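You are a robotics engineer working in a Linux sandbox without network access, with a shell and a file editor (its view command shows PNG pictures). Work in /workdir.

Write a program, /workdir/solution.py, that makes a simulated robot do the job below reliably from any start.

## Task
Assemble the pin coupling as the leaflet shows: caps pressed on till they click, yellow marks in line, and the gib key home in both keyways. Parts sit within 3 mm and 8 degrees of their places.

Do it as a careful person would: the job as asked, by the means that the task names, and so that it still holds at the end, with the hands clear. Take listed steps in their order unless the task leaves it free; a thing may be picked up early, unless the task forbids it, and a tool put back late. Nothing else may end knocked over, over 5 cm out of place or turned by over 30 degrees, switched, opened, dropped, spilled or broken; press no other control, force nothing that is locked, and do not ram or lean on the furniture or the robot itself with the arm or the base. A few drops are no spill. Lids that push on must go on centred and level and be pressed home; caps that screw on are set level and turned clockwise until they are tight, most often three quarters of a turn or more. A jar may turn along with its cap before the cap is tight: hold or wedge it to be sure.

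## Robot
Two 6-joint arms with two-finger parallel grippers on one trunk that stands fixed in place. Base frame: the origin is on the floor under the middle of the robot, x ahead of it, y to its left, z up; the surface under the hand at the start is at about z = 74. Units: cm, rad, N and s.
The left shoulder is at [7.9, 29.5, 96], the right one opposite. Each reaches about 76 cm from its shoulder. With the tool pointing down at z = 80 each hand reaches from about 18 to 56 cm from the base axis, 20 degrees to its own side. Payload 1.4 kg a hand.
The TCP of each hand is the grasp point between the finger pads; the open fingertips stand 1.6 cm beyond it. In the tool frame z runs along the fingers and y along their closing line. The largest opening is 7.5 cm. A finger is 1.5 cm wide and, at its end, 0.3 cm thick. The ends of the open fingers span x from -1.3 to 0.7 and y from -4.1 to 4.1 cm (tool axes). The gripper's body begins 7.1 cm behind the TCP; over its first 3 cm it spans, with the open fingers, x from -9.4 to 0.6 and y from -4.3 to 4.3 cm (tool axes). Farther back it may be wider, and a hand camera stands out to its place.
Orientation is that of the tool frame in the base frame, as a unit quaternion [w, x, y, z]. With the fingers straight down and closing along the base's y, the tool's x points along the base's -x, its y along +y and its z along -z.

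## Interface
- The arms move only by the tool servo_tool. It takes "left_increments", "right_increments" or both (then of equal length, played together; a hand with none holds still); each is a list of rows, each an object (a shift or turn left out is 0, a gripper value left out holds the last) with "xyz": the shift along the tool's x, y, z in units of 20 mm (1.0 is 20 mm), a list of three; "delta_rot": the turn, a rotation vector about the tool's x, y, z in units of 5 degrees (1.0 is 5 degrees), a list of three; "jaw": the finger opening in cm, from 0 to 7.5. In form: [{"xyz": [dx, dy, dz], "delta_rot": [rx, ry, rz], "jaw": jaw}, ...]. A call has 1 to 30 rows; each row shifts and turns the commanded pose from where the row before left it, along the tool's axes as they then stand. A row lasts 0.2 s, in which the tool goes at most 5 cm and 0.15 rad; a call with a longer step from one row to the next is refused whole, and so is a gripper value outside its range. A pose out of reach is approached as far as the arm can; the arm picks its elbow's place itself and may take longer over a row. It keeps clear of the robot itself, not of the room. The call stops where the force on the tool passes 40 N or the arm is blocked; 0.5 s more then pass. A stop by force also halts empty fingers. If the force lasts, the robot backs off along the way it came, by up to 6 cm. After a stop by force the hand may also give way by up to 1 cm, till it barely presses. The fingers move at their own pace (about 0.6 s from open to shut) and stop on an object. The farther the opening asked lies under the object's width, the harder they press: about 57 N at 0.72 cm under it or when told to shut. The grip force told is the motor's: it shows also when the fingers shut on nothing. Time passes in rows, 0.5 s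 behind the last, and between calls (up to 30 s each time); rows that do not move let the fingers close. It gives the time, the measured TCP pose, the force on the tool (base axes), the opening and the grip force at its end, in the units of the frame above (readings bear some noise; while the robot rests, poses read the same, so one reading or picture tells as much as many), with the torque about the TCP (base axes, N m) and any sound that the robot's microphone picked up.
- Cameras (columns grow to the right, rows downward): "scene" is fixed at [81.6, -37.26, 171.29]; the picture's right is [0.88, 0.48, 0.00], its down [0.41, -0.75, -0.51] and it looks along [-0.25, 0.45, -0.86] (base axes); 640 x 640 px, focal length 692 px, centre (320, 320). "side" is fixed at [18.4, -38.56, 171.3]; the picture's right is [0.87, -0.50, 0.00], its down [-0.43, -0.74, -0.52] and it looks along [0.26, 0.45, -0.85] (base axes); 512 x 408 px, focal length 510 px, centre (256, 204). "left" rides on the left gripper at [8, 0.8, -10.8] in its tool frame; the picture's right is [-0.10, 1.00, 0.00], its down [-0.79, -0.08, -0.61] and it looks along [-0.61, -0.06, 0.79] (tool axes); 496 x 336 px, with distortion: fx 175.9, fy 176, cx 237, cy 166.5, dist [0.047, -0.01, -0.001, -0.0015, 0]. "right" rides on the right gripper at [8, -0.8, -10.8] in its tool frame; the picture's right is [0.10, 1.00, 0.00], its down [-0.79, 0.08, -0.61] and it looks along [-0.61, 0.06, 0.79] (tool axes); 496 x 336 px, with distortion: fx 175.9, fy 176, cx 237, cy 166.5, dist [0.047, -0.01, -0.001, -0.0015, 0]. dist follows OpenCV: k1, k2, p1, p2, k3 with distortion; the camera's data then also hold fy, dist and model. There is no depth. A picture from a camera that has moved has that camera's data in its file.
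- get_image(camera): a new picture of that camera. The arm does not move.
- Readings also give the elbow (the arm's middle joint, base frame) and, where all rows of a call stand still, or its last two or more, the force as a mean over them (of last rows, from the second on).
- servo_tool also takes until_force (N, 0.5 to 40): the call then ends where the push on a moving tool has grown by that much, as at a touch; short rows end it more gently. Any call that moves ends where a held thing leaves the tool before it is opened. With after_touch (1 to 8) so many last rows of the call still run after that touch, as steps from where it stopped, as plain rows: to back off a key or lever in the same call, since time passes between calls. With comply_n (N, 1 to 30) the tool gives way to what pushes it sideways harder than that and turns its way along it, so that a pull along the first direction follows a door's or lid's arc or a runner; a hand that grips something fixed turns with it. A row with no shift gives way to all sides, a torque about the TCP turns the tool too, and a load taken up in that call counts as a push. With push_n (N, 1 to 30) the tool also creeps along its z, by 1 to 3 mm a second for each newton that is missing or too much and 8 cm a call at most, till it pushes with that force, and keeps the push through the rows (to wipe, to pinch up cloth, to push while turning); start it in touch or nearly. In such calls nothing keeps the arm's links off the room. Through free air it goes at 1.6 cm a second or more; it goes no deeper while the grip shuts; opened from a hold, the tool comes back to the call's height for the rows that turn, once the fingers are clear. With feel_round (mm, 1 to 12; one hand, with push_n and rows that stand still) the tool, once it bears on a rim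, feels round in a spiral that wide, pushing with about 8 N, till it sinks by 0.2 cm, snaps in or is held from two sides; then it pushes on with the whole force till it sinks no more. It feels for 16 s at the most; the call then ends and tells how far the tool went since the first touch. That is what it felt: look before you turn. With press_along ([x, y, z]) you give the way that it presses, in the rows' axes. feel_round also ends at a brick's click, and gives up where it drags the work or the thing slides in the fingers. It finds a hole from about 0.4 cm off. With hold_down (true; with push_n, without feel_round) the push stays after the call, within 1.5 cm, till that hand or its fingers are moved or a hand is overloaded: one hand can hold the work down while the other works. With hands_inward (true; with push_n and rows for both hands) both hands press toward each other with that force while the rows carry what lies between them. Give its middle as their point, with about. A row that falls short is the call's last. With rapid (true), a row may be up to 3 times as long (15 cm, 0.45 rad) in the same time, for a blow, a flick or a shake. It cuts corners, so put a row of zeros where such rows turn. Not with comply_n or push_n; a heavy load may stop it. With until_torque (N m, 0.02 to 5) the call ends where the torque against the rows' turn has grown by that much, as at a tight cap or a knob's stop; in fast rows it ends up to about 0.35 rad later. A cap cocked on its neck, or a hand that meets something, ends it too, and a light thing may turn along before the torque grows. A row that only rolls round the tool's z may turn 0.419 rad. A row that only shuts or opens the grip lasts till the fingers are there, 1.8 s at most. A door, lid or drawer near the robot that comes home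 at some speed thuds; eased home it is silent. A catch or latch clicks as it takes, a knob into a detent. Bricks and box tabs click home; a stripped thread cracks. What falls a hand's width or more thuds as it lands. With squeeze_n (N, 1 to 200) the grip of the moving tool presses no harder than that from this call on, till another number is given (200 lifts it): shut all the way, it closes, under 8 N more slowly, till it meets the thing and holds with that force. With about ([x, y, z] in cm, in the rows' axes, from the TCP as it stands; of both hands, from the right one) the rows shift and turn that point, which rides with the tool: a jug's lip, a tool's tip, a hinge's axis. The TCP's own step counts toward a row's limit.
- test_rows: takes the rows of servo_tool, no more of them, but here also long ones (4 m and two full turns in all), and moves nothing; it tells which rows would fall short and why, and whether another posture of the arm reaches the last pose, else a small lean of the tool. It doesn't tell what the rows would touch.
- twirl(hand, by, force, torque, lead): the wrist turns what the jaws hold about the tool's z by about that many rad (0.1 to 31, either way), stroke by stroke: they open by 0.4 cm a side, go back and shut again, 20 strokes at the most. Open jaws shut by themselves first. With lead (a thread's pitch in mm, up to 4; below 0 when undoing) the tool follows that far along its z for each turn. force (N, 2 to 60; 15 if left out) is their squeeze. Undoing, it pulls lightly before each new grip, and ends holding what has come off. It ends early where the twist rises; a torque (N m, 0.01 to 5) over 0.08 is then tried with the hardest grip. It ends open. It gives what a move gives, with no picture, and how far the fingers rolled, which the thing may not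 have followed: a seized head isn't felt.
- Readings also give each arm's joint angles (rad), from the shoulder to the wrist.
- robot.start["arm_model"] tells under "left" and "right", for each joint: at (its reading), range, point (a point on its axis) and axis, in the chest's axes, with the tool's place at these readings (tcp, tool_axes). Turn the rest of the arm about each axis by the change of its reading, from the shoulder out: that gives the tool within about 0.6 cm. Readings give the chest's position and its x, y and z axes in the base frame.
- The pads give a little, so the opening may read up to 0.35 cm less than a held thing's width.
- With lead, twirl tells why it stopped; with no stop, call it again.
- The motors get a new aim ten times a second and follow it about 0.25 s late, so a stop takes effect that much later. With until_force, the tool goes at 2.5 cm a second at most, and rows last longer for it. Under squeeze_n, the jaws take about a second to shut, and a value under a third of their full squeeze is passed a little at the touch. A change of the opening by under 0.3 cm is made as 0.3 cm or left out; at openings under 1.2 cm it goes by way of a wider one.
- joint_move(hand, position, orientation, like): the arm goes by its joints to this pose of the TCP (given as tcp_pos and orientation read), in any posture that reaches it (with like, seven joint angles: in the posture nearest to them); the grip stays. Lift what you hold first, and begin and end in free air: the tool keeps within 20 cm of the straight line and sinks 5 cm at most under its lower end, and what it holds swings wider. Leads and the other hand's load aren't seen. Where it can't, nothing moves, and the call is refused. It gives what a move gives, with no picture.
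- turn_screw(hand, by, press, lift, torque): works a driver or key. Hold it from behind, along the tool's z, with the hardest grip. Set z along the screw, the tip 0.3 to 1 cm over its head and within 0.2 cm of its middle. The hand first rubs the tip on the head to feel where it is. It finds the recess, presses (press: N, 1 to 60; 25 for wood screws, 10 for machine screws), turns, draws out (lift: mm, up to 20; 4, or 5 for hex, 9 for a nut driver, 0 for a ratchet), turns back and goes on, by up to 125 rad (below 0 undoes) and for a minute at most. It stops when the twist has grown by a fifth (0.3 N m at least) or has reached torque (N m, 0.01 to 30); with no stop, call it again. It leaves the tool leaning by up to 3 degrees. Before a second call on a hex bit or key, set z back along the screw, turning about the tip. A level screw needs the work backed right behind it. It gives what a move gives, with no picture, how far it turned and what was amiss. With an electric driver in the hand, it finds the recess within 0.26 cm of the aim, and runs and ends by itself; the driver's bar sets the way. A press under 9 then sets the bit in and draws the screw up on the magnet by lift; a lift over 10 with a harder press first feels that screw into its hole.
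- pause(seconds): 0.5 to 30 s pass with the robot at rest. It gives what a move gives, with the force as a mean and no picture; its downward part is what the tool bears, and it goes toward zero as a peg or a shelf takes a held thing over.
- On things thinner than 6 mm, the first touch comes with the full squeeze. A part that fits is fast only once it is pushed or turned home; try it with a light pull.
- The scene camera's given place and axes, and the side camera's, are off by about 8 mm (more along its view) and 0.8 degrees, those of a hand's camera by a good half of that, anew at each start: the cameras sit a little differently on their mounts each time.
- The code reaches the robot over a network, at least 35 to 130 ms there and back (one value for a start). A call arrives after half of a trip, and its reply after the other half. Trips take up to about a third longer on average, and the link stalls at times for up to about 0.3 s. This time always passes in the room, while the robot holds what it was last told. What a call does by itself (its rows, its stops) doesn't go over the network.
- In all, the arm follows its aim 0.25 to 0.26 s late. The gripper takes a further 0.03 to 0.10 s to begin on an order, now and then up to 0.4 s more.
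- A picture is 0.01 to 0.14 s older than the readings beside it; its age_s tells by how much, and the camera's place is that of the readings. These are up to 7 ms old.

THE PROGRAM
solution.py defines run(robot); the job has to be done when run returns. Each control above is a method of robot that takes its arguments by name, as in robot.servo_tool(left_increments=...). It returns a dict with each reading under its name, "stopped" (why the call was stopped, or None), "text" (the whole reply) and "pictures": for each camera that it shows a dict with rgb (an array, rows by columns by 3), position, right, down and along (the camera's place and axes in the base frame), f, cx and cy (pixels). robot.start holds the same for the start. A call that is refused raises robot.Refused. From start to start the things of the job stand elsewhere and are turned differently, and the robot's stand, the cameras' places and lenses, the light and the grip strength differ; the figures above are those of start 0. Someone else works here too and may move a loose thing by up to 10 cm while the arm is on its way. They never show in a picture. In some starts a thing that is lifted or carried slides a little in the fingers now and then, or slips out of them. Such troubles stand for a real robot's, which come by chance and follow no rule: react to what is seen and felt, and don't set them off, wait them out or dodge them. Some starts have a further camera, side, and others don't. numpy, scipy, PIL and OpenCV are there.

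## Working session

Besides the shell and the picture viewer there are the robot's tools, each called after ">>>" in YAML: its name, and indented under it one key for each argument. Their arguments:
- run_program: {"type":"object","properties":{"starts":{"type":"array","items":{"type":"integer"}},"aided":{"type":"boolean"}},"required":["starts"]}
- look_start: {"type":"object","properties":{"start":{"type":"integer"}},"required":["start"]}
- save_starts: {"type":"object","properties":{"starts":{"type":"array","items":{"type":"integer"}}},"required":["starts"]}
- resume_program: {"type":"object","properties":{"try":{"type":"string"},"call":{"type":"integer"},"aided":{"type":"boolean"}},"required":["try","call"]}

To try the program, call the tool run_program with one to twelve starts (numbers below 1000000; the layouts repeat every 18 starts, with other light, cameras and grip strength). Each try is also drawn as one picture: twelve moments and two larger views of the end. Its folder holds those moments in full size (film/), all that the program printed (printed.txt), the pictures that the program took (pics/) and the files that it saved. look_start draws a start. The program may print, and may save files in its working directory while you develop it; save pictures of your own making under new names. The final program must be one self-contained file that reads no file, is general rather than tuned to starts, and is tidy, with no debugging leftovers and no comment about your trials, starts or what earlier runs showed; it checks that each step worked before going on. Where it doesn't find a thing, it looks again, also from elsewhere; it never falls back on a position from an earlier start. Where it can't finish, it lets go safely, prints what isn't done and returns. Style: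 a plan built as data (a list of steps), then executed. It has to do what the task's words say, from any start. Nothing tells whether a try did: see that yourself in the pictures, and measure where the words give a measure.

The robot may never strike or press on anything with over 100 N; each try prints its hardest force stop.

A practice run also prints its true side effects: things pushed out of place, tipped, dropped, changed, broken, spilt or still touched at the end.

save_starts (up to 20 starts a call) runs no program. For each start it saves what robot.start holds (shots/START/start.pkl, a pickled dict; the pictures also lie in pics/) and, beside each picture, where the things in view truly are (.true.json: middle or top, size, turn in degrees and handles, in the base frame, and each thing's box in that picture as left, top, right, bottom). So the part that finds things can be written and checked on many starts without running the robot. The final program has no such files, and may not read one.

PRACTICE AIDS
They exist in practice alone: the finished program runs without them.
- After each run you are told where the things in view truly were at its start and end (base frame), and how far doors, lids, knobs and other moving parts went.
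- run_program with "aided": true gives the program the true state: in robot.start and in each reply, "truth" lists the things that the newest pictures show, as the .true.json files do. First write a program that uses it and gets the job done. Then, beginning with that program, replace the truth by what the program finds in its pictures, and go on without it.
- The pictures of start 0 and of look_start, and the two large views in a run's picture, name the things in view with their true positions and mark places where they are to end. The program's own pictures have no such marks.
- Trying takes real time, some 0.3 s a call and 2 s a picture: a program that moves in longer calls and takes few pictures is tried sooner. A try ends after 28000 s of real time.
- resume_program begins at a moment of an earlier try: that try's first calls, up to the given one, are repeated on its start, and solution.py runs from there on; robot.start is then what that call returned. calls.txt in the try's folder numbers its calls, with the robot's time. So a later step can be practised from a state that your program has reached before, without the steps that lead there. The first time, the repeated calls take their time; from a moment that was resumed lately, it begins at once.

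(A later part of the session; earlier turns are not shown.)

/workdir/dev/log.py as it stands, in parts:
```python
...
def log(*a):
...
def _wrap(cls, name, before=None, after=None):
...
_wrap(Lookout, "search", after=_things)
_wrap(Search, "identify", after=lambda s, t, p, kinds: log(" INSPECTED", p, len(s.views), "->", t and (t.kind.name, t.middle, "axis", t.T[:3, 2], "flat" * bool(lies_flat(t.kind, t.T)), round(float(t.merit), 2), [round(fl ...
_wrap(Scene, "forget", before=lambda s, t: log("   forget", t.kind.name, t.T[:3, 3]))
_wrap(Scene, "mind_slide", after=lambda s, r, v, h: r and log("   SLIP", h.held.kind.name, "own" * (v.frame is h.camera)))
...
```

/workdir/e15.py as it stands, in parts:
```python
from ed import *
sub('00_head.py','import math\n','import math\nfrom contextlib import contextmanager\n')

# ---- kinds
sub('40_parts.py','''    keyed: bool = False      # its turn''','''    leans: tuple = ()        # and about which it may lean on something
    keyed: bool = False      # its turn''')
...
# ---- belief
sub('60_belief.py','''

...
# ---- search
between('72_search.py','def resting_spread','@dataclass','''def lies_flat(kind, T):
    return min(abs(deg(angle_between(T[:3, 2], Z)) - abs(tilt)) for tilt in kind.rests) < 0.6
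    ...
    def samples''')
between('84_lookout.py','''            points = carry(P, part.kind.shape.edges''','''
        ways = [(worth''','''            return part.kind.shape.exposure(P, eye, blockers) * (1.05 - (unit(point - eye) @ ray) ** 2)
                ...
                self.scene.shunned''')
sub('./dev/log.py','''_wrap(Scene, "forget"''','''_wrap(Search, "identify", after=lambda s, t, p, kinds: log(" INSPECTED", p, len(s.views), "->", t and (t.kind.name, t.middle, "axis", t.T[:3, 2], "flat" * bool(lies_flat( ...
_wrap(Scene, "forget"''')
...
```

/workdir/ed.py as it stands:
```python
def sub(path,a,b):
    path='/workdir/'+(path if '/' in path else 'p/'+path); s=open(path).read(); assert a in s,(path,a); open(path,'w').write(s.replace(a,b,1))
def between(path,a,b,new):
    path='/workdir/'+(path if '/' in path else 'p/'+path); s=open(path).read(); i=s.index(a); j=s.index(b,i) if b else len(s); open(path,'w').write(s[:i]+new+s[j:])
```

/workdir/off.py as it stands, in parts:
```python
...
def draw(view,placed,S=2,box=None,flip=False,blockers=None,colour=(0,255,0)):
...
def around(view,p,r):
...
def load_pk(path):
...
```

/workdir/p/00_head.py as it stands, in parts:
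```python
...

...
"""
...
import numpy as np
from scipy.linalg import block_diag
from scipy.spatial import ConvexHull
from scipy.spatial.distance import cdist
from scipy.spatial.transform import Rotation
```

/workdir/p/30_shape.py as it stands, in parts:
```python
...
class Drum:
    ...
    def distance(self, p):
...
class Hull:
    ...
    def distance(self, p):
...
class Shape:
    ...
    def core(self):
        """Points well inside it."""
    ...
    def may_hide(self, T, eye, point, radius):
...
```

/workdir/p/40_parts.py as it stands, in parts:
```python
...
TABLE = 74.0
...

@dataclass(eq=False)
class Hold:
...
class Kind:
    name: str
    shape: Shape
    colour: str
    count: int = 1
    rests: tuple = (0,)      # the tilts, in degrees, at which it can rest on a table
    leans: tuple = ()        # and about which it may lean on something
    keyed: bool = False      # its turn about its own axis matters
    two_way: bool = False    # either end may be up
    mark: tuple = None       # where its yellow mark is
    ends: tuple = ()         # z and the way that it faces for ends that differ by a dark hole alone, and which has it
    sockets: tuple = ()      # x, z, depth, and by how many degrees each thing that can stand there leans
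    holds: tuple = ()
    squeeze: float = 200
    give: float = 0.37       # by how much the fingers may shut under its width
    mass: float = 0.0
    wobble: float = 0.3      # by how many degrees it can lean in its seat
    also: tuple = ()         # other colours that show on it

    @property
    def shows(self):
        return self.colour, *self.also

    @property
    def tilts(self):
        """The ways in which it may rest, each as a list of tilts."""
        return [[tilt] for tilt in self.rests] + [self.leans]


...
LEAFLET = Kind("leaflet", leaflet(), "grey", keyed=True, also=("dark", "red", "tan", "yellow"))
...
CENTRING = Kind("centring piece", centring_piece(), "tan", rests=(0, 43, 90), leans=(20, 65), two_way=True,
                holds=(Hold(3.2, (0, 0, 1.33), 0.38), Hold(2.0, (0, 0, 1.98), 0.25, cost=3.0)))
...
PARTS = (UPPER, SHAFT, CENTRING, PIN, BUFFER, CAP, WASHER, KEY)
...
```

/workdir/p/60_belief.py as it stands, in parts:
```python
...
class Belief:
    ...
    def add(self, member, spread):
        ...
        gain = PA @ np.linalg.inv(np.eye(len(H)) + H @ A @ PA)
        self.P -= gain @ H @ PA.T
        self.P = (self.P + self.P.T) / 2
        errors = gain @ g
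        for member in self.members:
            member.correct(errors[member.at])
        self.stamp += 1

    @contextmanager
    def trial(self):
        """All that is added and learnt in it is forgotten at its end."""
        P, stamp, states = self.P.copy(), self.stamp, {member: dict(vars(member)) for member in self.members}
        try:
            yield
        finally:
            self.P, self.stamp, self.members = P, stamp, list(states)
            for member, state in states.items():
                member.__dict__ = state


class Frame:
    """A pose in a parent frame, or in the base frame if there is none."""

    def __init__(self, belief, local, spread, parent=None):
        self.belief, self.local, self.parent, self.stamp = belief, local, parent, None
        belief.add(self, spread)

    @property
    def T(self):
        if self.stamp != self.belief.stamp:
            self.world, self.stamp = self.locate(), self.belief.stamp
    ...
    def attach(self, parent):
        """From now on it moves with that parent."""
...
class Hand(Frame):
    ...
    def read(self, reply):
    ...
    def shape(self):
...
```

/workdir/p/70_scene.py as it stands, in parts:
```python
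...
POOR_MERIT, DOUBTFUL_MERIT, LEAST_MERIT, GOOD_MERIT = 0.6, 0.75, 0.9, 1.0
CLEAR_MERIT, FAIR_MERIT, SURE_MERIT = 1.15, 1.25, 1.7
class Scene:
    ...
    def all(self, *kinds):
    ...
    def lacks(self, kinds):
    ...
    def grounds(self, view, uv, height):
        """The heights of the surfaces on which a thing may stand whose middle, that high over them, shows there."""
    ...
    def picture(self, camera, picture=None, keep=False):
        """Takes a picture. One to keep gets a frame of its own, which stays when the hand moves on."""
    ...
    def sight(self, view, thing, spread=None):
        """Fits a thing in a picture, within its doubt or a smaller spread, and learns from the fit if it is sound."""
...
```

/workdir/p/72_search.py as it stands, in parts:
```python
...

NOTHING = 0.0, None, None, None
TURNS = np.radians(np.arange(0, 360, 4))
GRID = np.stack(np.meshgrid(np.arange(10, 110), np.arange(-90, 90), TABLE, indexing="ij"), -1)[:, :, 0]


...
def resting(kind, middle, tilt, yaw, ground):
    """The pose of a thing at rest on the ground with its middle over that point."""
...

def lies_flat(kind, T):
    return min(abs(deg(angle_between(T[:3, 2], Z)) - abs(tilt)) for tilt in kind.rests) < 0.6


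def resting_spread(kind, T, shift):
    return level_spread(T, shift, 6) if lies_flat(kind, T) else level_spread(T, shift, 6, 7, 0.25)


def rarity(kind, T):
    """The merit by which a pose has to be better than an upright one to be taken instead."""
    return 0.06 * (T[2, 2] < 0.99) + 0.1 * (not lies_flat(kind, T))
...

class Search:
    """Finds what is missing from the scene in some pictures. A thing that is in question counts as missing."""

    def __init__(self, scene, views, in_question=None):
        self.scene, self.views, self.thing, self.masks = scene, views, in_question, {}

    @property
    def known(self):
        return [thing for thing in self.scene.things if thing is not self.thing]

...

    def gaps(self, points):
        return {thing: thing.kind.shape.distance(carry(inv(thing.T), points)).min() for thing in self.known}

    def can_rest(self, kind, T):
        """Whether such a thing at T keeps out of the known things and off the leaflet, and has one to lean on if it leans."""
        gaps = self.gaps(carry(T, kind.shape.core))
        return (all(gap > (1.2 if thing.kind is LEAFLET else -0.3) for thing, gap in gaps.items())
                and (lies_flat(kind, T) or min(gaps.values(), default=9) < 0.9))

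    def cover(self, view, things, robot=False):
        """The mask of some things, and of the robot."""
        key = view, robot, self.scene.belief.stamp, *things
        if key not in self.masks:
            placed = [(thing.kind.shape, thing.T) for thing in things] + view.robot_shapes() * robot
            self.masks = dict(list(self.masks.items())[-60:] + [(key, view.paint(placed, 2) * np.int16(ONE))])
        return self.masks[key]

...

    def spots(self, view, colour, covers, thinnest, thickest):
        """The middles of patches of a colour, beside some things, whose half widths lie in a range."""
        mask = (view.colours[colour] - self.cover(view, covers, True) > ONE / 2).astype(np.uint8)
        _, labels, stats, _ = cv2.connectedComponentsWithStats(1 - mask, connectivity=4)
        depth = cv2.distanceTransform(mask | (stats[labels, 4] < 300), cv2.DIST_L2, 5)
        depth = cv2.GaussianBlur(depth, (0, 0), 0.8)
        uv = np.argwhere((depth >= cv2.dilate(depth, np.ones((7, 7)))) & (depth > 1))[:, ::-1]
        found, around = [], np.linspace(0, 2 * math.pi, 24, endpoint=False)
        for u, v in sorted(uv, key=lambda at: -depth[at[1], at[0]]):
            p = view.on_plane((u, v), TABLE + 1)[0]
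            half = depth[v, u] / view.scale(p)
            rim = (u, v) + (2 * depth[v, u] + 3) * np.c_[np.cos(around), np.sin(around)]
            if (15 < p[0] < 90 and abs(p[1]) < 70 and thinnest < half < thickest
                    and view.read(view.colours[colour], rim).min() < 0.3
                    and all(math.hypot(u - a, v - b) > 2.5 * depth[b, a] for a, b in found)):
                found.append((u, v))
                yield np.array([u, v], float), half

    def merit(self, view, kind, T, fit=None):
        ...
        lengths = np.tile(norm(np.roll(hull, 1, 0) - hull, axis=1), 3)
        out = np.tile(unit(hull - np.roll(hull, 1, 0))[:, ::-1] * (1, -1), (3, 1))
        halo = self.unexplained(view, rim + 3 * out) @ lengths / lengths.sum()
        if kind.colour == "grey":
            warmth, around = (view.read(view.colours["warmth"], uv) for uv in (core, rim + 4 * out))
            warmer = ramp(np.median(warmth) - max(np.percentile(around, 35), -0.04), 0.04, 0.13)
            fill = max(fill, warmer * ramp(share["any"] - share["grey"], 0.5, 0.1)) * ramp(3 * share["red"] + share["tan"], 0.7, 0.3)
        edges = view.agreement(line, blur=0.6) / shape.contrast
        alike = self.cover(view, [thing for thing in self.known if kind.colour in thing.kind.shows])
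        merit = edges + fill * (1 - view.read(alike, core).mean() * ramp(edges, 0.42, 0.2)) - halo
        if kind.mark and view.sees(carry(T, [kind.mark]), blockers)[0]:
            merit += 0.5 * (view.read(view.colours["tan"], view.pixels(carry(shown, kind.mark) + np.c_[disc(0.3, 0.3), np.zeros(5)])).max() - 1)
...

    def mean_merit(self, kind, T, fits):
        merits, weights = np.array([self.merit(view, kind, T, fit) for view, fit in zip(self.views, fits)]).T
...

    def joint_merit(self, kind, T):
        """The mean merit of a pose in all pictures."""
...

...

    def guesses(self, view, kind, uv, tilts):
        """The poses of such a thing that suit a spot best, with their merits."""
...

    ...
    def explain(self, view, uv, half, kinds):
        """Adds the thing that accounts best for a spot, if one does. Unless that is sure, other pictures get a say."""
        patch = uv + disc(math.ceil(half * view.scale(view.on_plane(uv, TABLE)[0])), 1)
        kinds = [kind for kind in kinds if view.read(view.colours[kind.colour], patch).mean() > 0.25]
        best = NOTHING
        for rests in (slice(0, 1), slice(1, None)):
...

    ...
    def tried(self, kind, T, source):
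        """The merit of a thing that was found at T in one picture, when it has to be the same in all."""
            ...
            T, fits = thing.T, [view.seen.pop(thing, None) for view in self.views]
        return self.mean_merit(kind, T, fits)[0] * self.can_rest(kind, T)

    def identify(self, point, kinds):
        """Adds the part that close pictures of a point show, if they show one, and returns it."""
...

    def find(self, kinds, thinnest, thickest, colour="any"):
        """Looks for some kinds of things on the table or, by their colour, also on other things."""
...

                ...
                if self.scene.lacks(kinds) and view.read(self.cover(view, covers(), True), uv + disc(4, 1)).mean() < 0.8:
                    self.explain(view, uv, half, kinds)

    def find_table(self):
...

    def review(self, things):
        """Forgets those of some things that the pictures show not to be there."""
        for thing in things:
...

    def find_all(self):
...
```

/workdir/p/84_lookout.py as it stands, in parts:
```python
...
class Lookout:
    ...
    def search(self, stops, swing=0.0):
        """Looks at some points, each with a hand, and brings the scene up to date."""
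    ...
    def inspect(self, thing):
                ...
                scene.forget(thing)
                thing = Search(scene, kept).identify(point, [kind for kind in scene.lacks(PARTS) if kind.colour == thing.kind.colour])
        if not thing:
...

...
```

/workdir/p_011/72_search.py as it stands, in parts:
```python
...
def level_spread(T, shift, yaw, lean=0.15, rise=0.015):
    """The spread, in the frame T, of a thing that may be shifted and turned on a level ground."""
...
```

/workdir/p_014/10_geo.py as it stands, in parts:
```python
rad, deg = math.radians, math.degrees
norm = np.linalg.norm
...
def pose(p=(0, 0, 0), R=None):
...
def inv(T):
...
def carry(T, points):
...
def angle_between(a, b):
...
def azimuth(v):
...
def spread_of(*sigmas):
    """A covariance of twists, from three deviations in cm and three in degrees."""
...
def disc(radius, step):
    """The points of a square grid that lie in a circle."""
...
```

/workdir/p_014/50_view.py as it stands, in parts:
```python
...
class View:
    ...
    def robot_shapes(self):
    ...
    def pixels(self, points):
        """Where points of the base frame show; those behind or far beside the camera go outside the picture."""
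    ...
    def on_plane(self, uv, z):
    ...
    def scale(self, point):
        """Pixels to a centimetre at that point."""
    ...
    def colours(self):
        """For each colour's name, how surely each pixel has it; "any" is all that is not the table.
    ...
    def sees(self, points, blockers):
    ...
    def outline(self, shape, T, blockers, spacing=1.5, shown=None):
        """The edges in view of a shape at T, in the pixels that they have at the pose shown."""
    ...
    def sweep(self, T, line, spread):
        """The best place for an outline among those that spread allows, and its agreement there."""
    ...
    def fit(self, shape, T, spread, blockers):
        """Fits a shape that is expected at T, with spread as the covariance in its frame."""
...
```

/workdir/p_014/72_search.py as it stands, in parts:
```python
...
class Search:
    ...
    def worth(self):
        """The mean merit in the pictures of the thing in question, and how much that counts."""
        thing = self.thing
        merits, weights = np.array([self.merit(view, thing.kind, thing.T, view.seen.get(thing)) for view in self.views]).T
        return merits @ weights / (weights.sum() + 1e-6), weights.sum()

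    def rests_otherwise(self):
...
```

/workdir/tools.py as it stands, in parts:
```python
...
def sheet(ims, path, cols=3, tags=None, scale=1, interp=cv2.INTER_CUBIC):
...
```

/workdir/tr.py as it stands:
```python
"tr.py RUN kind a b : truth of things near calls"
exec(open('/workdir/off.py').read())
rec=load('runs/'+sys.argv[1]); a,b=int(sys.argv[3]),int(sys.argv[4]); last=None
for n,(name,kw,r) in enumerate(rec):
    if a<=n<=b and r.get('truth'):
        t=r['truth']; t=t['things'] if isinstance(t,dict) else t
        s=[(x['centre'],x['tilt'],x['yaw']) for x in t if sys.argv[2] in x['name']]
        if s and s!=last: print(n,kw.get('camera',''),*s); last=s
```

View /workdir/v/a.png

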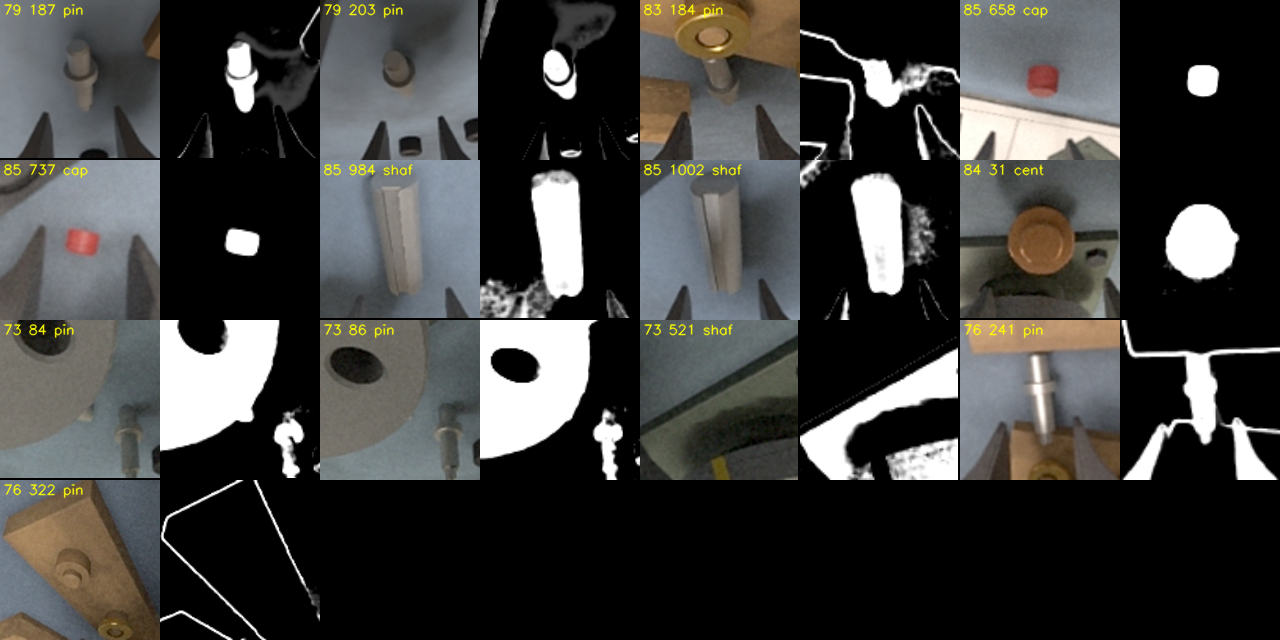

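```bash
cd /workdir && cat > e16.py <<'EOF'
from ed import *
import re
sub('00_head.py','from scipy.linalg import block_diag\n','from scipy.linalg import block_diag\nfrom scipy.ndimage import map_coordinates\n')
s=open('p/40_parts.py').read(); s=re.sub(r' leans=\([^)]*\),','',s); open('p/40_parts.py','w').write(s)
sub('40_parts.py','''    leans: tuple = ()        # and about which it may lean on something
''','')
between('40_parts.py','''
    @property
    def tilts''','''

BASE = ''','')
between('60_belief.py','''
    @contextmanager
    def trial''','''

class Frame:''','')
between('72_search.py','def lies_flat','@dataclass','''def lies_flat(kind, T):
    return min(abs(deg(angle_between(T[:3, 2], Z)) - abs(tilt)) for tilt in kind.rests) < 0.6


def rarity(kind, T):
    """The merit by which a pose has to be better than an upright one to be taken instead."""
    return 0.06 * (T[2, 2] < 0.99) + 0.1 * (not lies_flat(kind, T))


''')
sub('72_search.py','''class Search:
''','''class Volume:
    """How surely the pictures of a search show a part's colour in the space round a point over some ground."""

    def __init__(self, search, kind, point, ground):
        self.kind, self.point, self.ground, self.step = kind, point, ground, 0.07 * (1 + kind.shape.radius)
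        self.corner = np.r_[point[:2] - 22 * self.step, ground - 0.3]
        grid = self.corner + self.step * np.moveaxis(np.mgrid[:45, :45, :24], 0, -1)
        self.votes = search.votes(kind, grid.reshape(-1, 3)).reshape(grid.shape[:3])
        self.points = np.vstack([kind.shape.skin, kind.shape.core[:len(kind.shape.skin)]]) - kind.shape.middle

    def fill(self, middles, turns):
        """How well the part fills what the pictures show, from -1 to 1, for some places of its middle and turns."""
        at = (middles[:, None] + self.points @ turns.transpose(0, 2, 1) - self.corner) / self.step
        return map_coordinates(self.votes, np.moveaxis(at, -1, 0), order=1, cval=-1).mean(1)

    def placed(self, rows):
        """The middles and turns for rows of x, y, height over the ground, tilt and yaw."""
        turns = Rotation.from_euler("yz", rows[:, 3:], degrees=True).as_matrix()
        under = ((self.kind.shape.middle - self.kind.shape.corners) @ turns[:, 2].T).max(0)
        return np.c_[rows[:, :2], self.ground + under + abs(rows[:, 2])], turns

    def climb(self, start, spread, tries):
        """The row about a start that fills best."""
        rng, fine = np.random.default_rng(0), np.minimum(spread, (0.5, 0.5, 0.3, 12, 25))
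        rows = start + rng.normal(size=(tries, 5)) * spread
        for share in (0.6, 0.35, 0.2, 0.1, 0):
            best = rows[np.argsort(-self.fill(*self.placed(rows)))[:12]]
            rows = np.vstack([best, np.repeat(best, 12, 0) + share * fine * rng.normal(size=(144, 5))])
        return best[0]

    def poses(self, may_lean):
        """The best poses for each way to rest or to lean, with either end ahead."""
        for tilt, leaning in product(self.kind.rests, (0, 1)[:1 + may_lean]):
            wide, turning = 0.4 * self.kind.shape.radius + 0.2, bool(tilt % 180 or leaning)
            rows = [self.climb(np.r_[self.point[:2], 0, tilt, 0], (wide, wide, 0.3 * leaning, 20 * leaning, 180 * turning), 1200)]
            if tilt % 180 and not self.kind.two_way:
                other_end = np.r_[rows[0][:3], math.copysign(180, tilt) - rows[0][3] if leaning else tilt, rows[0][4] + 180]
                rows.append(self.climb(other_end, (0.4, 0.4, 0.2 * leaning, 5 * leaning, 8), 200))
            for middle, R in zip(*self.placed(np.array(rows))):
                yield pose(middle - R @ self.kind.shape.middle, R)


class Search:
''')
between('72_search.py','''    def gaps(self, points)''','''    def cover''','''    def gaps(self, points):
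        """How far each of some points is from the known things; the leaflet counts as a little larger."""
        middle = points.mean(0)
        reach = norm(points - middle, axis=1).max() + 4
        return np.min([np.full(len(points), 4.0)] + [thing.kind.shape.distance(carry(inv(thing.T), points)) - 1.5 * (thing.kind is LEAFLET)
                      for thing in self.known if norm(thing.middle - middle) < thing.kind.shape.radius + reach], axis=0)

    def can_rest(self, kind, T):
        """Whether such a thing at T keeps out of the known things, and has one to lean on if it leans."""
        return -0.3 < self.gaps(carry(T, kind.shape.core)).min() < (math.inf if lies_flat(kind, T) else 0.9)

''')
sub('72_search.py','''    def spots(self''','''    def alike(self, view, kind):
        """The mask of the known things on which a kind's colour shows."""
        return self.cover(view, [thing for thing in self.known if kind.colour in thing.kind.shows])

    def votes(self, kind, points):
        """How surely the nearest pictures show an unknown thing of a kind's colour at some points, from -1 to 1."""
        middle, votes = points.mean(0), np.zeros(len(points))
        views = sorted((view for view in self.views if view.shows(view.pixels(middle))), key=lambda view: -view.scale(middle))[:6]
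        gaps, reach = self.gaps(points), norm(points - middle, axis=1).max()
        for view in views:
            uv = view.pixels(points).reshape(-1, math.gcd(len(points), 1000), 2)
            vote = ((2 * view.read(view.colours[kind.colour], uv) - 1) * (1 - view.read(self.alike(view, kind), uv))).ravel()
            behind = (view.read(self.cover(view, self.known, True), uv).ravel() > 0) & (vote != 0) & (gaps > 0)
            blockers = [(shape, T) for shape, T in self.scene.placed(self.thing) + view.robot_shapes() if shape.may_hide(T, view.eye, middle, reach)]
            vote[behind] *= view.sees(points[behind], blockers)
            votes += vote * view.shows(uv).ravel() * view.scale(middle) / sum(view.scale(middle) for view in views)
        return np.where(gaps > 0, votes, np.maximum(4 * gaps, -1.5))

    def spots(self''')
sub('72_search.py','''        alike = self.cover(view, [thing for thing in self.known if kind.colour in thing.kind.shows])
        merit = edges + fill * (1 - view.read(alike, core)''','''        merit = edges + fill * (1 - view.read(self.alike(view, kind), core)''')
between('72_search.py','''    def guesses(self''','''    def find(self''','''    def standing(self, view, kind, uv):
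        """The pose of an upright thing at a spot of one picture that all bear out best: its merit, kind, pose and picture."""
        ranked, height = [], kind.shape.middle[2]
        for ground in self.scene.grounds(view, uv, height) if kind.holds else [TABLE]:
            for yaw in np.radians(np.arange(0, 360, 10) if kind.mark else [0]):
                T = resting(kind, view.on_plane(uv, ground + height)[0], 0, yaw, ground)
                line = view.outline(kind.shape, T, self.blockers(view, kind, T), 3.0)
                if len(line.uv) >= 6:
                    T, score = view.sweep(T, line, level_spread(T, 0.25 * kind.shape.radius + 0.2, 0))
                    ranked.append((score * line.share ** 0.3, T))
        fits = [view.fit(kind.shape, T, level_spread(T, 0.4, 6), self.blockers(view, kind, T)) for _, T in sorted(ranked, key=first)[-8:]]
        guesses = [(self.merit(view, kind, fit.T, fit)[0], fit.T) for fit in fits if fit and self.can_rest(kind, fit.T)]
        least = max([DOUBTFUL_MERIT] + [merit - 0.2 for merit, _ in guesses])
        return max([(self.fitted(kind, T, SNUG, view)[0], kind, T, view) for merit, T in guesses if merit > least], key=first, default=NOTHING)

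    def tumbled(self, view, kind, uv, upright):
        """The same for a part that may also lie or lean; an upright pose is a rival, if one was found."""
        found = []
        for ground in self.scene.grounds(view, uv, 0.6):
            ray = np.vstack([view.on_plane(uv + disc(2, 2), ground + height) for height in (0.2, 0.5, 0.9, 1.4)])
            if self.votes(kind, ray).max() > 0.15:
                volume = Volume(self, kind, ray.mean(0), ground)
                poses = [T for T in volume.poses(self.gaps(ray).min() < kind.shape.radius + 1) if self.can_rest(kind, T)]
                poses += [upright] * (upright is not None)
                found += [(volume.fill(carry(T, [kind.shape.middle]), T[None, :3, :3])[0], T) for T in poses]
        most = max([fill for fill, _ in found] + [LEAST_FILL])
        return max([(self.fitted(kind, T, SNUG)[0] - rarity(kind, T) + fill - most, kind, T, None)
                    for fill, T in found if fill > most - 0.2 or T is upright], key=first, default=NOTHING)

    def explain(self, view, uv, kinds):
        """Adds the thing that accounts best for a spot, if one does, and returns it. Unless that is sure, more is tried."""
        uprights = [kind for kind in kinds if 0 in kind.rests]
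        best = merit, kind, T, _ = max([NOTHING] + [self.standing(view, kind, uv) for kind in uprights], key=first)
        if DOUBTFUL_MERIT < merit < SURE_MERIT:
            for other in sorted((other for other in self.views if other is not view), key=lambda other: self.merit(other, kind, T)[1])[-2:]:
                best = max([best] + [self.standing(other, each, other.pixels(carry(T, kind.shape.middle))) for each in uprights], key=first)
        if best[0] < SURE_MERIT or best[1] is CENTRING or self.scene.upset:
            rivals = [self.tumbled(view, kind, uv, best[2] if kind is best[1] else None) for kind in kinds if not kind.mark]
            rival = max([NOTHING] + rivals, key=first)
            best = rival if rival[0] and rival[2] is not best[2] and (rival[1] is best[1] or rival[0] > best[0]) else best
        merit, kind, T, view = best
        if merit > LEAST_MERIT and all(norm(carry(T, kind.shape.middle) - point) > 1.5 for point in self.scene.empty):
            thing = self.admit(kind, T, level_spread(T, 1.5, 6), merit, view) if view else self.admit_tumbled(kind, T, merit)
            thing.checked = T[2, 2] > 0.99 and not self.scene.upset
            return thing
        return None

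    def admit(self, kind, T, spread, merit, source=None):
        thing = self.scene.add(kind, T, spread)
        thing.merit = merit
        for view in sorted(self.views, key=lambda other: other is not source):
            self.scene.sight(view, thing, level_spread(T, 0.1, 6) if view is source else None)
        return thing

    def admit_tumbled(self, kind, T, merit):
        """Its pose is known well from the nearest camera; the highlights on a lying part would draw a loose fit aside."""
        nearest = max(self.views, key=lambda view: self.merit(view, kind, T)[1])
        spread = level_spread(T, 1 / nearest.scale(T[:3, 3]), 3, *((0.3, 0.03) if lies_flat(kind, T) else (2, 0.08)))
        thing = self.scene.add(kind, inv(nearest.frame.T) @ T, spread, nearest.frame)
        thing.merit = merit
        thing.attach(None)
        for view in self.views:
            self.scene.sight(view, thing)
        return thing

''')
sub('72_search.py','''                    self.explain(view, uv, half, kinds)
''','''                    patch = uv + disc(math.ceil(half * view.scale(view.on_plane(uv, TABLE)[0])), 1)
                    self.explain(view, uv, [kind for kind in kinds if view.read(view.colours[kind.colour], patch).mean() > 0.25])
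''')
sub('72_search.py','''NOTHING = 0.0, None, None, None
''','''NOTHING = 0.0, None, None, None
SNUG = spread_of(0.1, 0.1, 0.1, 1, 1, 1)
LEAST_FILL = 0.25
''')
between('72_search.py','''    def mean_merit''','''    def joint_merit''','')
between('72_search.py','''        return self.mean_merit(''','''
    def review''','''        thing = self.thing
        merits, weights = np.array([self.merit(view, thing.kind, thing.T, view.seen.get(thing)) for view in self.views]).T
        return merits @ weights / (weights.sum() + 1e-6), weights.sum()
''')
sub('84_lookout.py','''                thing = Search(scene, kept).identify(point, [kind for kind in scene.lacks(PARTS) if kind.colour == thing.kind.colour])''',
'''                kinds = [kind for kind in scene.lacks(PARTS) if kind.colour == thing.kind.colour]
                thing = Search(scene, kept).explain(kept[0], kept[0].pixels(point), kinds)''')
between('./dev/log.py','_wrap(Search, "identify"','_wrap(Scene, "forget"','''def _found(s, t, v, uv, kinds):
    if len(s.views) <= 3 and s.scene.all(LEAFLET) or t and not t.checked:
        log(" FOUND" if len(s.views) > 3 else " INSPECTED", t and (t.kind.name, t.middle, "axis", t.T[:3, 2], round(float(t.merit), 2), [round(float(v.seen[t].rate), 2) if t in v.seen else None for v in s.views[:3]]))
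_wrap(Search, "explain", after=_found)
''')
EOF
python3 e16.py && python3 build.py rec log snap goon
cat > t71.py <<'EOF'
"t71 PKL... : find_all on a dumped search; show tumbled candidates"
from off import *
V='-v' in sys.argv; ims=[]; tags=[]
def d(kind,T): return f"{carry(T,kind.shape.middle)} tilt {deg(angle_between(T[:3,2],Z)):.0f} yaw {deg(azimuth(T[:3,2])):.0f}"
tb=Search.tumbled; ft=Search.fitted; fl=Volume.fill; last={}
def hook(s,view,kind,uv,up):
    last.clear(); last['on']=1; t=time.time(); r=tb(s,view,kind,uv,up); rows=last.get('rows',[]); 
    if V and rows and r[0]>.6:
        print('  spot',s.views.index(view),kind.name,'%.1fs'%(time.time()-t),'-> %.2f'%r[0])
        for row in rows: print('     ',row)
    last.clear(); return r
def fill(s,m,R):
    r=fl(s,m,R)
    if len(m)==1: last[R.tobytes()]=r[0]
    return r
def fitted(s,kind,T,*a):
    r=ft(s,kind,T,*a)
    if last: last.setdefault('rows',[]).append(f"{d(kind,T)} fill {last.get(T[None,:3,:3].tobytes(),9):.2f} merit {r[0]:.2f} rar {rarity(kind,T):.2f}")
    return r
Search.tumbled,Search.fitted,Volume.fill=hook,fitted,fill
for path in sys.argv[1:]:
    if path[0]=='-': continue
    S,views=load_pk(path); S.empty=[]; S.upset='search_' in path
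    for t in S.things: t.checked=True
    t0=time.time(); Search(S,views).find_all(); print(path,'%.0fs'%(time.time()-t0),'lacks',[k.name for k in S.lacks(PARTS)])
    for t in S.things:
        if not t.checked and t.kind.holds:
            print('  =>',t.kind.name,d(t.kind,t.T),'%.2f'%t.merit)
            for v in sorted([v for v in views if v.shows(v.pixels(t.middle))],key=lambda v:-v.scale(t.middle))[:4]:
                ims.append(draw(v,[(t.kind.shape,t.T)],160,around(v,t.middle,t.kind.shape.radius+1.2),blockers=S.placed())); tags.append(path[-10:-4])
if ims: sheet(ims,'v/a.png',8,tags)
EOF
python3 t71.py -v v/first_014_start{76,73,84}.pkl
```

```text
2816 lines
  spot 0 pin 0.3s -> 1.55
      [36.44 -5.77 76.25] tilt 0 yaw 0 fill 0.34 merit 1.55 rar 0.00
      [36.48 -5.69 76.25] tilt 0 yaw 12 fill 0.32 merit 1.56 rar 0.00
  spot 0 pin 0.5s -> 1.54
      [40.69 -5.36 76.25] tilt 0 yaw 0 fill 0.47 merit 1.57 rar 0.00
      [40.69 -5.39 76.76] tilt 0 yaw -76 fill 0.60 merit 1.54 rar 0.00
      [40.72 -5.47 76.25] tilt 0 yaw -30 fill 0.46 merit 1.57 rar 0.00
  spot 0 pin 0.8s -> 0.99
      [43.06  7.15 75.26] tilt 74 yaw -8 fill 0.60 merit 1.09 rar 0.16
      [42.38  7.44 74.72] tilt 98 yaw -173 fill 0.65 merit 1.06 rar 0.06
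      [43.16  7.66 74.72] tilt 98 yaw 12 fill 0.59 merit 1.10 rar 0.06
      [42.89  7.51 75.23] tilt 89 yaw 6 fill 0.78 merit 1.15 rar 0.16
      [42.46  7.4  75.2 ] tilt 95 yaw -171 fill 0.78 merit 1.03 rar 0.16
      [41.92  6.5  76.25] tilt 0 yaw -14 fill -0.27 merit 0.39 rar 0.00
  spot 0 centring piece 0.7s -> 1.78
      [45.76 -3.35 75.1 ] tilt 0 yaw 0 fill 0.75 merit 1.81 rar 0.00
      [45.6  -3.32 75.49] tilt 43 yaw 5 fill 0.78 merit 1.12 rar 0.06
      [45.49 -3.29 75.6 ] tilt 90 yaw 174 fill 0.73 merit 1.12 rar 0.06
      [45.63 -3.27 75.1 ] tilt 0 yaw -152 fill 0.74 merit 1.81 rar 0.00
  spot 8 pin 0.6s -> 0.66
      [60.2  15.38 75.39] tilt 86 yaw -91 fill 0.05 merit 0.94 rar 0.16
      [60.24 15.77 75.42] tilt 90 yaw 90 fill 0.06 merit 1.01 rar 0.16
  spot 13 pin 0.6s -> 0.66
      [60.16 20.63 75.45] tilt 88 yaw -92 fill 0.07 merit 0.94 rar 0.16
      [60.2  20.13 75.4 ] tilt 87 yaw 90 fill 0.07 merit 1.00 rar 0.16
  spot 13 pin 0.6s -> 0.71
      [60.06 26.58 75.58] tilt 86 yaw 90 fill 0.09 merit 1.03 rar 0.16
      [60.11 25.61 75.62] tilt 90 yaw -90 fill 0.08 merit 0.59 rar 0.16
v/first_014_start76.pkl 54s lacks ['pin']
  => pin [42.84  7.6  75.27] tilt 89 yaw 5 1.12
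  spot 0 centring piece 0.7s -> 1.73
      [55.47 19.72 75.1 ] tilt 0 yaw 0 fill 0.69 merit 1.73 rar 0.00
      [55.2  19.82 75.49] tilt 43 yaw 11 fill 0.69 merit 0.96 rar 0.06
      [55.08 19.86 75.6 ] tilt 90 yaw 174 fill 0.65 merit 1.19 rar 0.06
      [55.22 19.64 75.1 ] tilt 0 yaw -179 fill 0.67 merit 1.74 rar 0.00
  spot 0 shaft 0.3s -> 0.60
      [44.73 66.9  77.1 ] tilt 0 yaw 0 fill 0.73 merit 0.10 rar 0.00
      [43.36 66.54 75.  ] tilt 90 yaw -3 fill 0.72 merit 0.66 rar 0.06
  spot 0 pin 0.4s -> 1.38
      [62.45  2.83 76.25] tilt 0 yaw 0 fill 0.62 merit 1.38 rar 0.00
      [59.58  1.53 74.72] tilt 98 yaw -20 fill 0.50 merit 1.06 rar 0.06
      [63.01  4.11 76.25] tilt 0 yaw 34 fill -0.10 merit 0.64 rar 0.00
  spot 0 shaft 0.3s -> 1.37
      [65.93 42.76 77.1 ] tilt 0 yaw 0 fill 0.44 merit 1.37 rar 0.00
  spot 0 pin 0.2s -> 0.81
      [66.19 42.83 76.25] tilt 0 yaw 0 fill 0.81 merit 0.81 rar 0.00
      [66.98 43.84 76.25] tilt 0 yaw -34 fill 0.01 merit 0.40 rar 0.00
  spot 0 pin 0.3s -> 1.65
      [41.91  8.66 76.25] tilt 0 yaw 0 fill 0.46 merit 1.65 rar 0.00
      [41.8   8.58 76.25] tilt 0 yaw -29 fill 0.43 merit 1.65 rar 0.00
  spot 0 pin 0.7s -> 0.94
      [58.38  1.4  75.49] tilt 63 yaw -173 fill 0.46 merit 0.93 rar 0.16
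      [59.49  1.64 74.72] tilt 98 yaw -20 fill 0.51 merit 1.02 rar 0.06
      [58.79  2.04 74.72] tilt 98 yaw 152 fill 0.38 merit 0.77 rar 0.06
      [59.26  1.53 74.87] tilt 104 yaw -8 fill 0.52 merit 1.09 rar 0.16
      [58.99  1.87 74.98] tilt 77 yaw 154 fill 0.49 merit 0.91 rar 0.16
  spot 7 shaft 0.5s -> 0.79
      [28.94 29.21 77.1 ] tilt 0 yaw 0 fill 0.33 merit 0.79 rar 0.00
      [27.23 28.93 75.  ] tilt 90 yaw 86 fill 0.18 merit 0.24 rar 0.06
  spot 7 pin 0.4s -> 1.38
      [29.44 29.23 76.25] tilt 0 yaw 0 fill 0.65 merit 1.38 rar 0.00
      [29.5  29.45 76.25] tilt 0 yaw -22 fill 0.62 merit 1.38 rar 0.00
v/first_014_start73.pkl 54s lacks ['pin']
  => pin [59.44  1.68 74.72] tilt 98 yaw -20 1.02
  spot 1 pin 0.4s -> 1.37
      [58.93 45.08 76.25] tilt 0 yaw 0 fill 0.67 merit 1.37 rar 0.00
      [59.93 45.49 74.72] tilt 98 yaw 18 fill 0.55 merit 0.89 rar 0.06
      [58.56 44.56 76.25] tilt 0 yaw 165 fill 0.41 merit 1.36 rar 0.00
  spot 1 pin 0.4s -> 1.23
      [76.54 31.93 76.25] tilt 0 yaw 0 fill 0.30 merit 1.28 rar 0.00
      [77.68 32.21 74.72] tilt 98 yaw 14 fill 0.35 merit 0.61 rar 0.06
      [77.45 32.21 74.72] tilt 98 yaw -162 fill 0.26 merit 0.58 rar 0.06
      [76.44 31.5  76.25] tilt 0 yaw -145 fill 0.13 merit 1.23 rar 0.00
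  spot 2 centring piece 0.7s -> 1.59
      [52.34 11.51 75.1 ] tilt 0 yaw 0 fill 0.44 merit 1.61 rar 0.00
      [52.15 11.57 75.46] tilt 30 yaw 9 fill 0.48 merit 1.33 rar 0.16
      [52.16 11.65 75.49] tilt 43 yaw 20 fill 0.48 merit 1.22 rar 0.06
      [52.13 11.64 75.5 ] tilt 44 yaw 32 fill 0.48 merit 1.36 rar 0.16
      [52.01 11.59 75.6 ] tilt 90 yaw -115 fill 0.46 merit 1.07 rar 0.06
      [52.11 11.59 75.55] tilt 131 yaw -130 fill 0.48 merit 1.42 rar 0.16
      [52.28 11.71 75.1 ] tilt 0 yaw 168 fill 0.42 merit 1.65 rar 0.00
  spot 6 pin 0.4s -> 1.45
      [40.65 17.59 76.25] tilt 0 yaw 0 fill 0.15 merit 1.55 rar 0.00
      [40.52 17.66 76.25] tilt 0 yaw 31 fill 0.12 merit 1.55 rar 0.00
  spot 7 pin 0.5s -> 1.60
      [31.32 34.96 76.25] tilt 0 yaw 0 fill 0.44 merit 1.60 rar 0.00
      [31.3  34.87 76.25] tilt 0 yaw -14 fill 0.43 merit 1.60 rar 0.00
  spot 2 pin 0.9s -> 0.60
      [64.93 17.91 75.76] tilt 61 yaw 125 fill 0.13 merit 0.89 rar 0.16
      [66.03 19.23 74.72] tilt 98 yaw 76 fill 0.16 merit 0.49 rar 0.06
      [66.11 19.86 74.72] tilt 98 yaw -80 fill 0.16 merit 0.69 rar 0.06
      [65.42 18.41 75.31] tilt 85 yaw 91 fill 0.18 merit 0.72 rar 0.16
      [65.44 18.95 75.32] tilt 93 yaw -87 fill 0.18 merit 0.82 rar 0.16
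  spot 3 pin 0.9s -> 0.70
      [65.06 17.57 75.64] tilt 61 yaw 125 fill 0.12 merit 0.99 rar 0.16
      [66.05 18.16 74.72] tilt 98 yaw 77 fill 0.16 merit 0.51 rar 0.06
      [66.01 18.09 74.72] tilt 98 yaw -83 fill 0.15 merit 0.62 rar 0.06
      [65.61 17.77 75.15] tilt 104 yaw -76 fill 0.16 merit 0.75 rar 0.16
      [65.54 18.2  75.22] tilt 75 yaw 101 fill 0.18 merit 0.87 rar 0.16
  spot 5 pin 0.9s -> 0.62
      [65.12 19.64 75.62] tilt 66 yaw 109 fill 0.14 merit 0.89 rar 0.16
      [66.13 20.13 74.72] tilt 99 yaw -79 fill 0.17 merit 0.68 rar 0.06
      [66.08 20.42 74.72] tilt 98 yaw 80 fill 0.17 merit 0.54 rar 0.06
      [65.71 18.73 75.03] tilt 85 yaw 91 fill 0.17 merit 0.76 rar 0.16
      [65.7  19.5  75.07] tilt 94 yaw -85 fill 0.18 merit 0.86 rar 0.16
  spot 5 pin 0.7s -> 0.63
      [65.11 22.83 75.67] tilt 63 yaw 119 fill 0.11 merit 0.93 rar 0.16
      [66.   20.48 74.72] tilt 98 yaw 81 fill 0.17 merit 0.50 rar 0.06
      [66.1  20.   74.72] tilt 98 yaw -80 fill 0.17 merit 0.68 rar 0.06
  spot 6 pin 0.8s -> 0.62
      [65.39 21.54 75.37] tilt 73 yaw 106 fill 0.14 merit 0.79 rar 0.16
      [66.05 20.39 74.72] tilt 98 yaw 79 fill 0.17 merit 0.46 rar 0.06
      [66.09 19.73 74.72] tilt 99 yaw -80 fill 0.17 merit 0.58 rar 0.06
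      [65.62 20.27 75.16] tilt 100 yaw 78 fill 0.18 merit 0.83 rar 0.16
      [65.37 19.45 75.41] tilt 89 yaw -92 fill 0.18 merit 0.85 rar 0.16
  spot 6 pin 0.8s -> 0.72
      [65.35 23.36 75.38] tilt 70 yaw 112 fill 0.13 merit 1.00 rar 0.16
      [66.08 20.77 74.72] tilt 98 yaw 80 fill 0.16 merit 0.50 rar 0.06
      [66.11 19.85 74.72] tilt 99 yaw -81 fill 0.16 merit 0.71 rar 0.06
      [65.66 20.15 75.17] tilt 103 yaw 72 fill 0.18 merit 0.55 rar 0.16
      [65.46 19.74 75.33] tilt 84 yaw -94 fill 0.18 merit 0.83 rar 0.16
  spot 7 pin 0.3s -> 0.63
      [25.47 45.37 76.25] tilt 0 yaw 0 fill 0.25 merit 0.46 rar 0.00
      [25.95 43.98 74.72] tilt 98 yaw -82 fill 0.22 merit 0.71 rar 0.06
      [26.08 42.59 74.72] tilt 98 yaw 91 fill 0.21 merit 0.74 rar 0.06
  spot 7 pin 0.3s -> 0.67
      [25.43 44.44 76.25] tilt 0 yaw 0 fill 0.24 merit 0.44 rar 0.00
      [26.09 42.59 74.72] tilt 98 yaw 89 fill 0.21 merit 0.72 rar 0.06
      [26.04 43.31 74.72] tilt 98 yaw -81 fill 0.20 merit 0.77 rar 0.06
  spot 8 pin 0.8s -> 0.62
      [65.55 19.05 75.23] tilt 74 yaw 102 fill 0.18 merit 0.85 rar 0.16
      [66.1  20.03 74.72] tilt 98 yaw -79 fill 0.17 merit 0.69 rar 0.06
      [66.06 20.29 74.72] tilt 99 yaw 80 fill 0.16 merit 0.53 rar 0.06
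      [65.48 20.16 75.29] tilt 95 yaw 82 fill 0.18 merit 0.72 rar 0.16
      [65.43 19.62 75.34] tilt 85 yaw -96 fill 0.18 merit 0.83 rar 0.16
  spot 8 pin 0.9s -> 0.67
      [64.81 17.42 75.89] tilt 55 yaw 139 fill 0.08 merit 0.79 rar 0.16
      [66.09 18.53 74.72] tilt 98 yaw 77 fill 0.17 merit 0.51 rar 0.06
      [66.09 18.68 74.72] tilt 98 yaw -82 fill 0.15 merit 0.64 rar 0.06
      [65.42 18.21 75.33] tilt 83 yaw 97 fill 0.18 merit 0.82 rar 0.16
      [65.34 18.14 75.4 ] tilt 89 yaw -91 fill 0.17 merit 0.90 rar 0.16
  spot 9 pin 0.8s -> 0.64
      [65.46 21.74 75.24] tilt 73 yaw 113 fill 0.13 merit 0.92 rar 0.16
      [66.1  20.35 74.72] tilt 98 yaw 80 fill 0.17 merit 0.57 rar 0.06
      [66.12 20.13 74.72] tilt 98 yaw -80 fill 0.16 merit 0.68 rar 0.06
      [65.93 21.09 74.85] tilt 101 yaw 78 fill 0.17 merit 0.67 rar 0.16
      [65.56 20.12 75.25] tilt 76 yaw -106 fill 0.18 merit 0.76 rar 0.16
  spot 9 pin 0.6s -> 0.78
      [65.89 16.53 74.72] tilt 98 yaw 65 fill 0.10 merit 0.63 rar 0.06
      [65.58 16.38 74.72] tilt 98 yaw -95 fill 0.07 merit 0.83 rar 0.06
      [65.41 16.36 75.26] tilt 73 yaw -111 fill 0.11 merit 1.09 rar 0.16
      [65.73 16.52 74.9 ] tilt 102 yaw 68 fill 0.11 merit 0.63 rar 0.16
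  spot 11 pin 1.0s -> 0.63
      [65.29 19.24 75.46] tilt 68 yaw 108 fill 0.17 merit 0.86 rar 0.16
      [66.09 18.57 74.72] tilt 98 yaw 76 fill 0.17 merit 0.51 rar 0.06
      [66.1  19.42 74.72] tilt 98 yaw -81 fill 0.16 merit 0.70 rar 0.06
      [65.34 18.66 75.37] tilt 85 yaw 93 fill 0.18 merit 0.72 rar 0.16
      [65.35 18.86 75.41] tilt 90 yaw -92 fill 0.18 merit 0.85 rar 0.16
      [53.24  1.87 81.45] tilt 0 yaw -102 fill -1.00 merit 0.23 rar 0.00
      [53.24  1.87 81.45] tilt 0 yaw -102 fill -1.00 merit 0.23 rar 0.00
v/first_014_start84.pkl 62s lacks []
```

```bash
cd /workdir && cat > e17.py <<'EOF'
from ed import *
between('72_search.py','class Volume:','class Search:','''class Volume:
    """The space round a point over some ground: how surely pictures show a part's colour there, and the room that it has."""

    def __init__(self, search, kind, point, ground):
        self.kind, self.point, self.ground, self.step = kind, point, ground, 0.07 * (1 + kind.shape.radius)
        self.corner = np.r_[point[:2] - 22 * self.step, ground - 0.3]
        grid = self.corner + self.step * np.moveaxis(np.mgrid[:45, :45, :24], 0, -1)
        self.votes = search.votes(kind, grid.reshape(-1, 45, 3)).reshape(grid.shape[:3])
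        self.gaps = search.gaps(grid.reshape(-1, 3)).reshape(grid.shape[:3])
        self.points = np.vstack([kind.shape.skin, kind.shape.core[:len(kind.shape.skin)]]) - kind.shape.middle

    def fill(self, middles, turns, leaning=False):
        """How well the part fills what the pictures show, up to 1, for some places of its middle and turns."""
        at = np.moveaxis(middles[:, None] + self.points @ turns.transpose(0, 2, 1) - self.corner, -1, 0) / self.step
        gap = map_coordinates(self.gaps, at, order=1, cval=4).min(1)
        return map_coordinates(self.votes, at, order=1, cval=-1).mean(1) - np.maximum(-0.1 - gap, 0) - leaning * np.maximum(gap, 0)

    def placed(self, rows):
        """The middles and turns for rows of x, y, tilt and yaw."""
        turns = Rotation.from_euler("yz", rows[:, 2:], degrees=True).as_matrix()
        return np.c_[rows[:, :2], self.ground + ((self.kind.shape.middle - self.kind.shape.corners) @ turns[:, 2].T).max(0)], turns

    def climb(self, start, spread, tries):
        """The row about a start that fills best."""
        rng, fine = np.random.default_rng(0), np.minimum(spread, (0.5, 0.5, 12, 25))
        rows = start + rng.normal(size=(tries, 4)) * spread
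        for share in (0.6, 0.35, 0.2, 0.1, 0):
            best = rows[np.argsort(-self.fill(*self.placed(rows), spread[2] > 0))[:12]]
            rows = np.vstack([best, np.repeat(best, 12, 0) + share * fine * rng.normal(size=(144, 4))])
        return best[0]

    def poses(self):
        """The best poses for each way to rest or to lean, with either end ahead."""
        radius = self.kind.shape.radius
        for tilt, leaning in product(self.kind.rests, (0, 1) if self.gaps[11:-11, 11:-11, 3:].min() < 0.5 else (0,)):
            wide, turning = 0.4 * radius + 0.2, bool(tilt % 180 or leaning)
            rows = [self.climb(np.r_[self.point[:2], tilt, 0], (wide, wide, 20 * leaning, 180 * turning), 1200)]
            if tilt % 180 and not self.kind.two_way:
                other_end = np.r_[rows[0][:2], math.copysign(180, tilt) - rows[0][2] if leaning else tilt, rows[0][3] + 180]
                rows.append(self.climb(other_end, (0.4, 0.4, 8 * leaning, 8), 200))
            for middle, R in zip(*self.placed(np.array(rows))):
                yield pose(middle - R @ self.kind.shape.middle, R)


''')
between('72_search.py','''    def votes(self''','''    def spots''','''    def votes(self, kind, points):
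        """How surely the nearest pictures show an unknown thing of a kind's colour at some rows of points, from -1 to 1."""
        middle, votes = points.mean((0, 1)), 0.0
        views = sorted((view for view in self.views if view.shows(view.pixels(middle))), key=lambda view: -view.scale(middle))[:6]
        for view in views:
            uv, reach = view.pixels(points), norm(points - middle, axis=2).max()
            vote = (2 * view.read(view.colours[kind.colour], uv) - 1) * (1 - view.read(self.alike(view, kind), uv)) * view.shows(uv)
            behind = view.read(self.cover(view, self.known, True), uv) * vote != 0
            vote[behind] *= view.sees(points[behind], [(shape, T) for shape, T in self.scene.placed(self.thing) + view.robot_shapes()
                                                       if shape.may_hide(T, view.eye, middle, reach)])
            votes += vote * view.scale(middle) / sum(view.scale(middle) for view in views)
        return votes

''')
between('72_search.py','''            ray = np.vstack([view.on''','''        return max([(self.fitted(kind, T, SNUG)[0]''','''            ray = np.array([view.on_plane(uv + disc(2, 2), ground + height) for height in (0.2, 0.5, 0.9, 1.4)])
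            if np.max(self.votes(kind, ray)) > LEAST_FILL:
                volume = Volume(self, kind, ray.mean((0, 1)), ground)
                poses = [T for T in volume.poses() if self.can_rest(kind, T)] + [upright] * (upright is not None)
                found += [(volume.fill(carry(T, [kind.shape.middle]), T[None, :3, :3])[0], T) for T in poses]
        most = max([fill for fill, _ in found], default=0.0)
''')
sub('72_search.py','if fill > most - 0.2 or T is upright], key','if fill > max(most - 0.2, LEAST_FILL) or T is upright], key')
sub('72_search.py','LEAST_FILL = 0.25','LEAST_FILL = 0.2')
sub('./t71.py','def fill(s,m,R):\n    r=fl(s,m,R)','def fill(s,m,R,*a):\n    r=fl(s,m,R,*a)')
sub('./t71.py','if V and rows and r[0]>.6:','if V and rows and r[0]>.75 and r[2][2,2]<.99:')
EOF
python3 e17.py && python3 t71.py -v v/first_014_start{76,73,84}.pkl; python3 tr.py 014_start84 "centring piece" 0 30 | head -3; python3 tr.py 014_start73 "drive pin" 0 3 | head -3
```

```text
  spot 0 pin 0.7s -> 1.00
      [42.36  7.47 74.72] tilt 98 yaw -173 fill 0.65 merit 1.06 rar 0.06
      [42.74  7.65 74.72] tilt 98 yaw 21 fill 0.56 merit 1.08 rar 0.06
      [42.62  7.53 74.95] tilt 107 yaw -174 fill 0.73 merit 1.02 rar 0.16
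      [43.18  7.51 75.11] tilt 74 yaw 7 fill 0.71 merit 1.17 rar 0.16
      [41.91  6.54 76.25] tilt 0 yaw -6 fill -0.27 merit 0.40 rar 0.00
v/first_014_start76.pkl 62s lacks ['pin']
  => pin [42.98  7.37 75.08] tilt 74 yaw 6 1.17
  spot 0 pin 0.6s -> 0.94
      [59.49  1.63 74.72] tilt 98 yaw -19 fill 0.51 merit 1.00 rar 0.06
      [59.14  1.94 74.72] tilt 98 yaw 147 fill 0.35 merit 0.74 rar 0.06
      [59.37  1.63 74.77] tilt 100 yaw -14 fill 0.51 merit 1.02 rar 0.16
      [58.68  1.92 74.91] tilt 83 yaw 160 fill 0.48 merit 0.92 rar 0.16
v/first_014_start73.pkl 56s lacks ['pin']
  => pin [59.44  1.67 74.71] tilt 99 yaw -20 1.02
v/first_014_start84.pkl 71s lacks []
0  ([52.7, 11.2, 75.4], 43, -170.0)
0  ([29.3, 29.2, 76.2], 0, 81.0) ([62.2, 3.0, 76.2], 0, 83.0) ([41.6, 8.7, 76.2], 0, 162.0) ([58.8, 1.7, 74.8], 104, -122.0)
```

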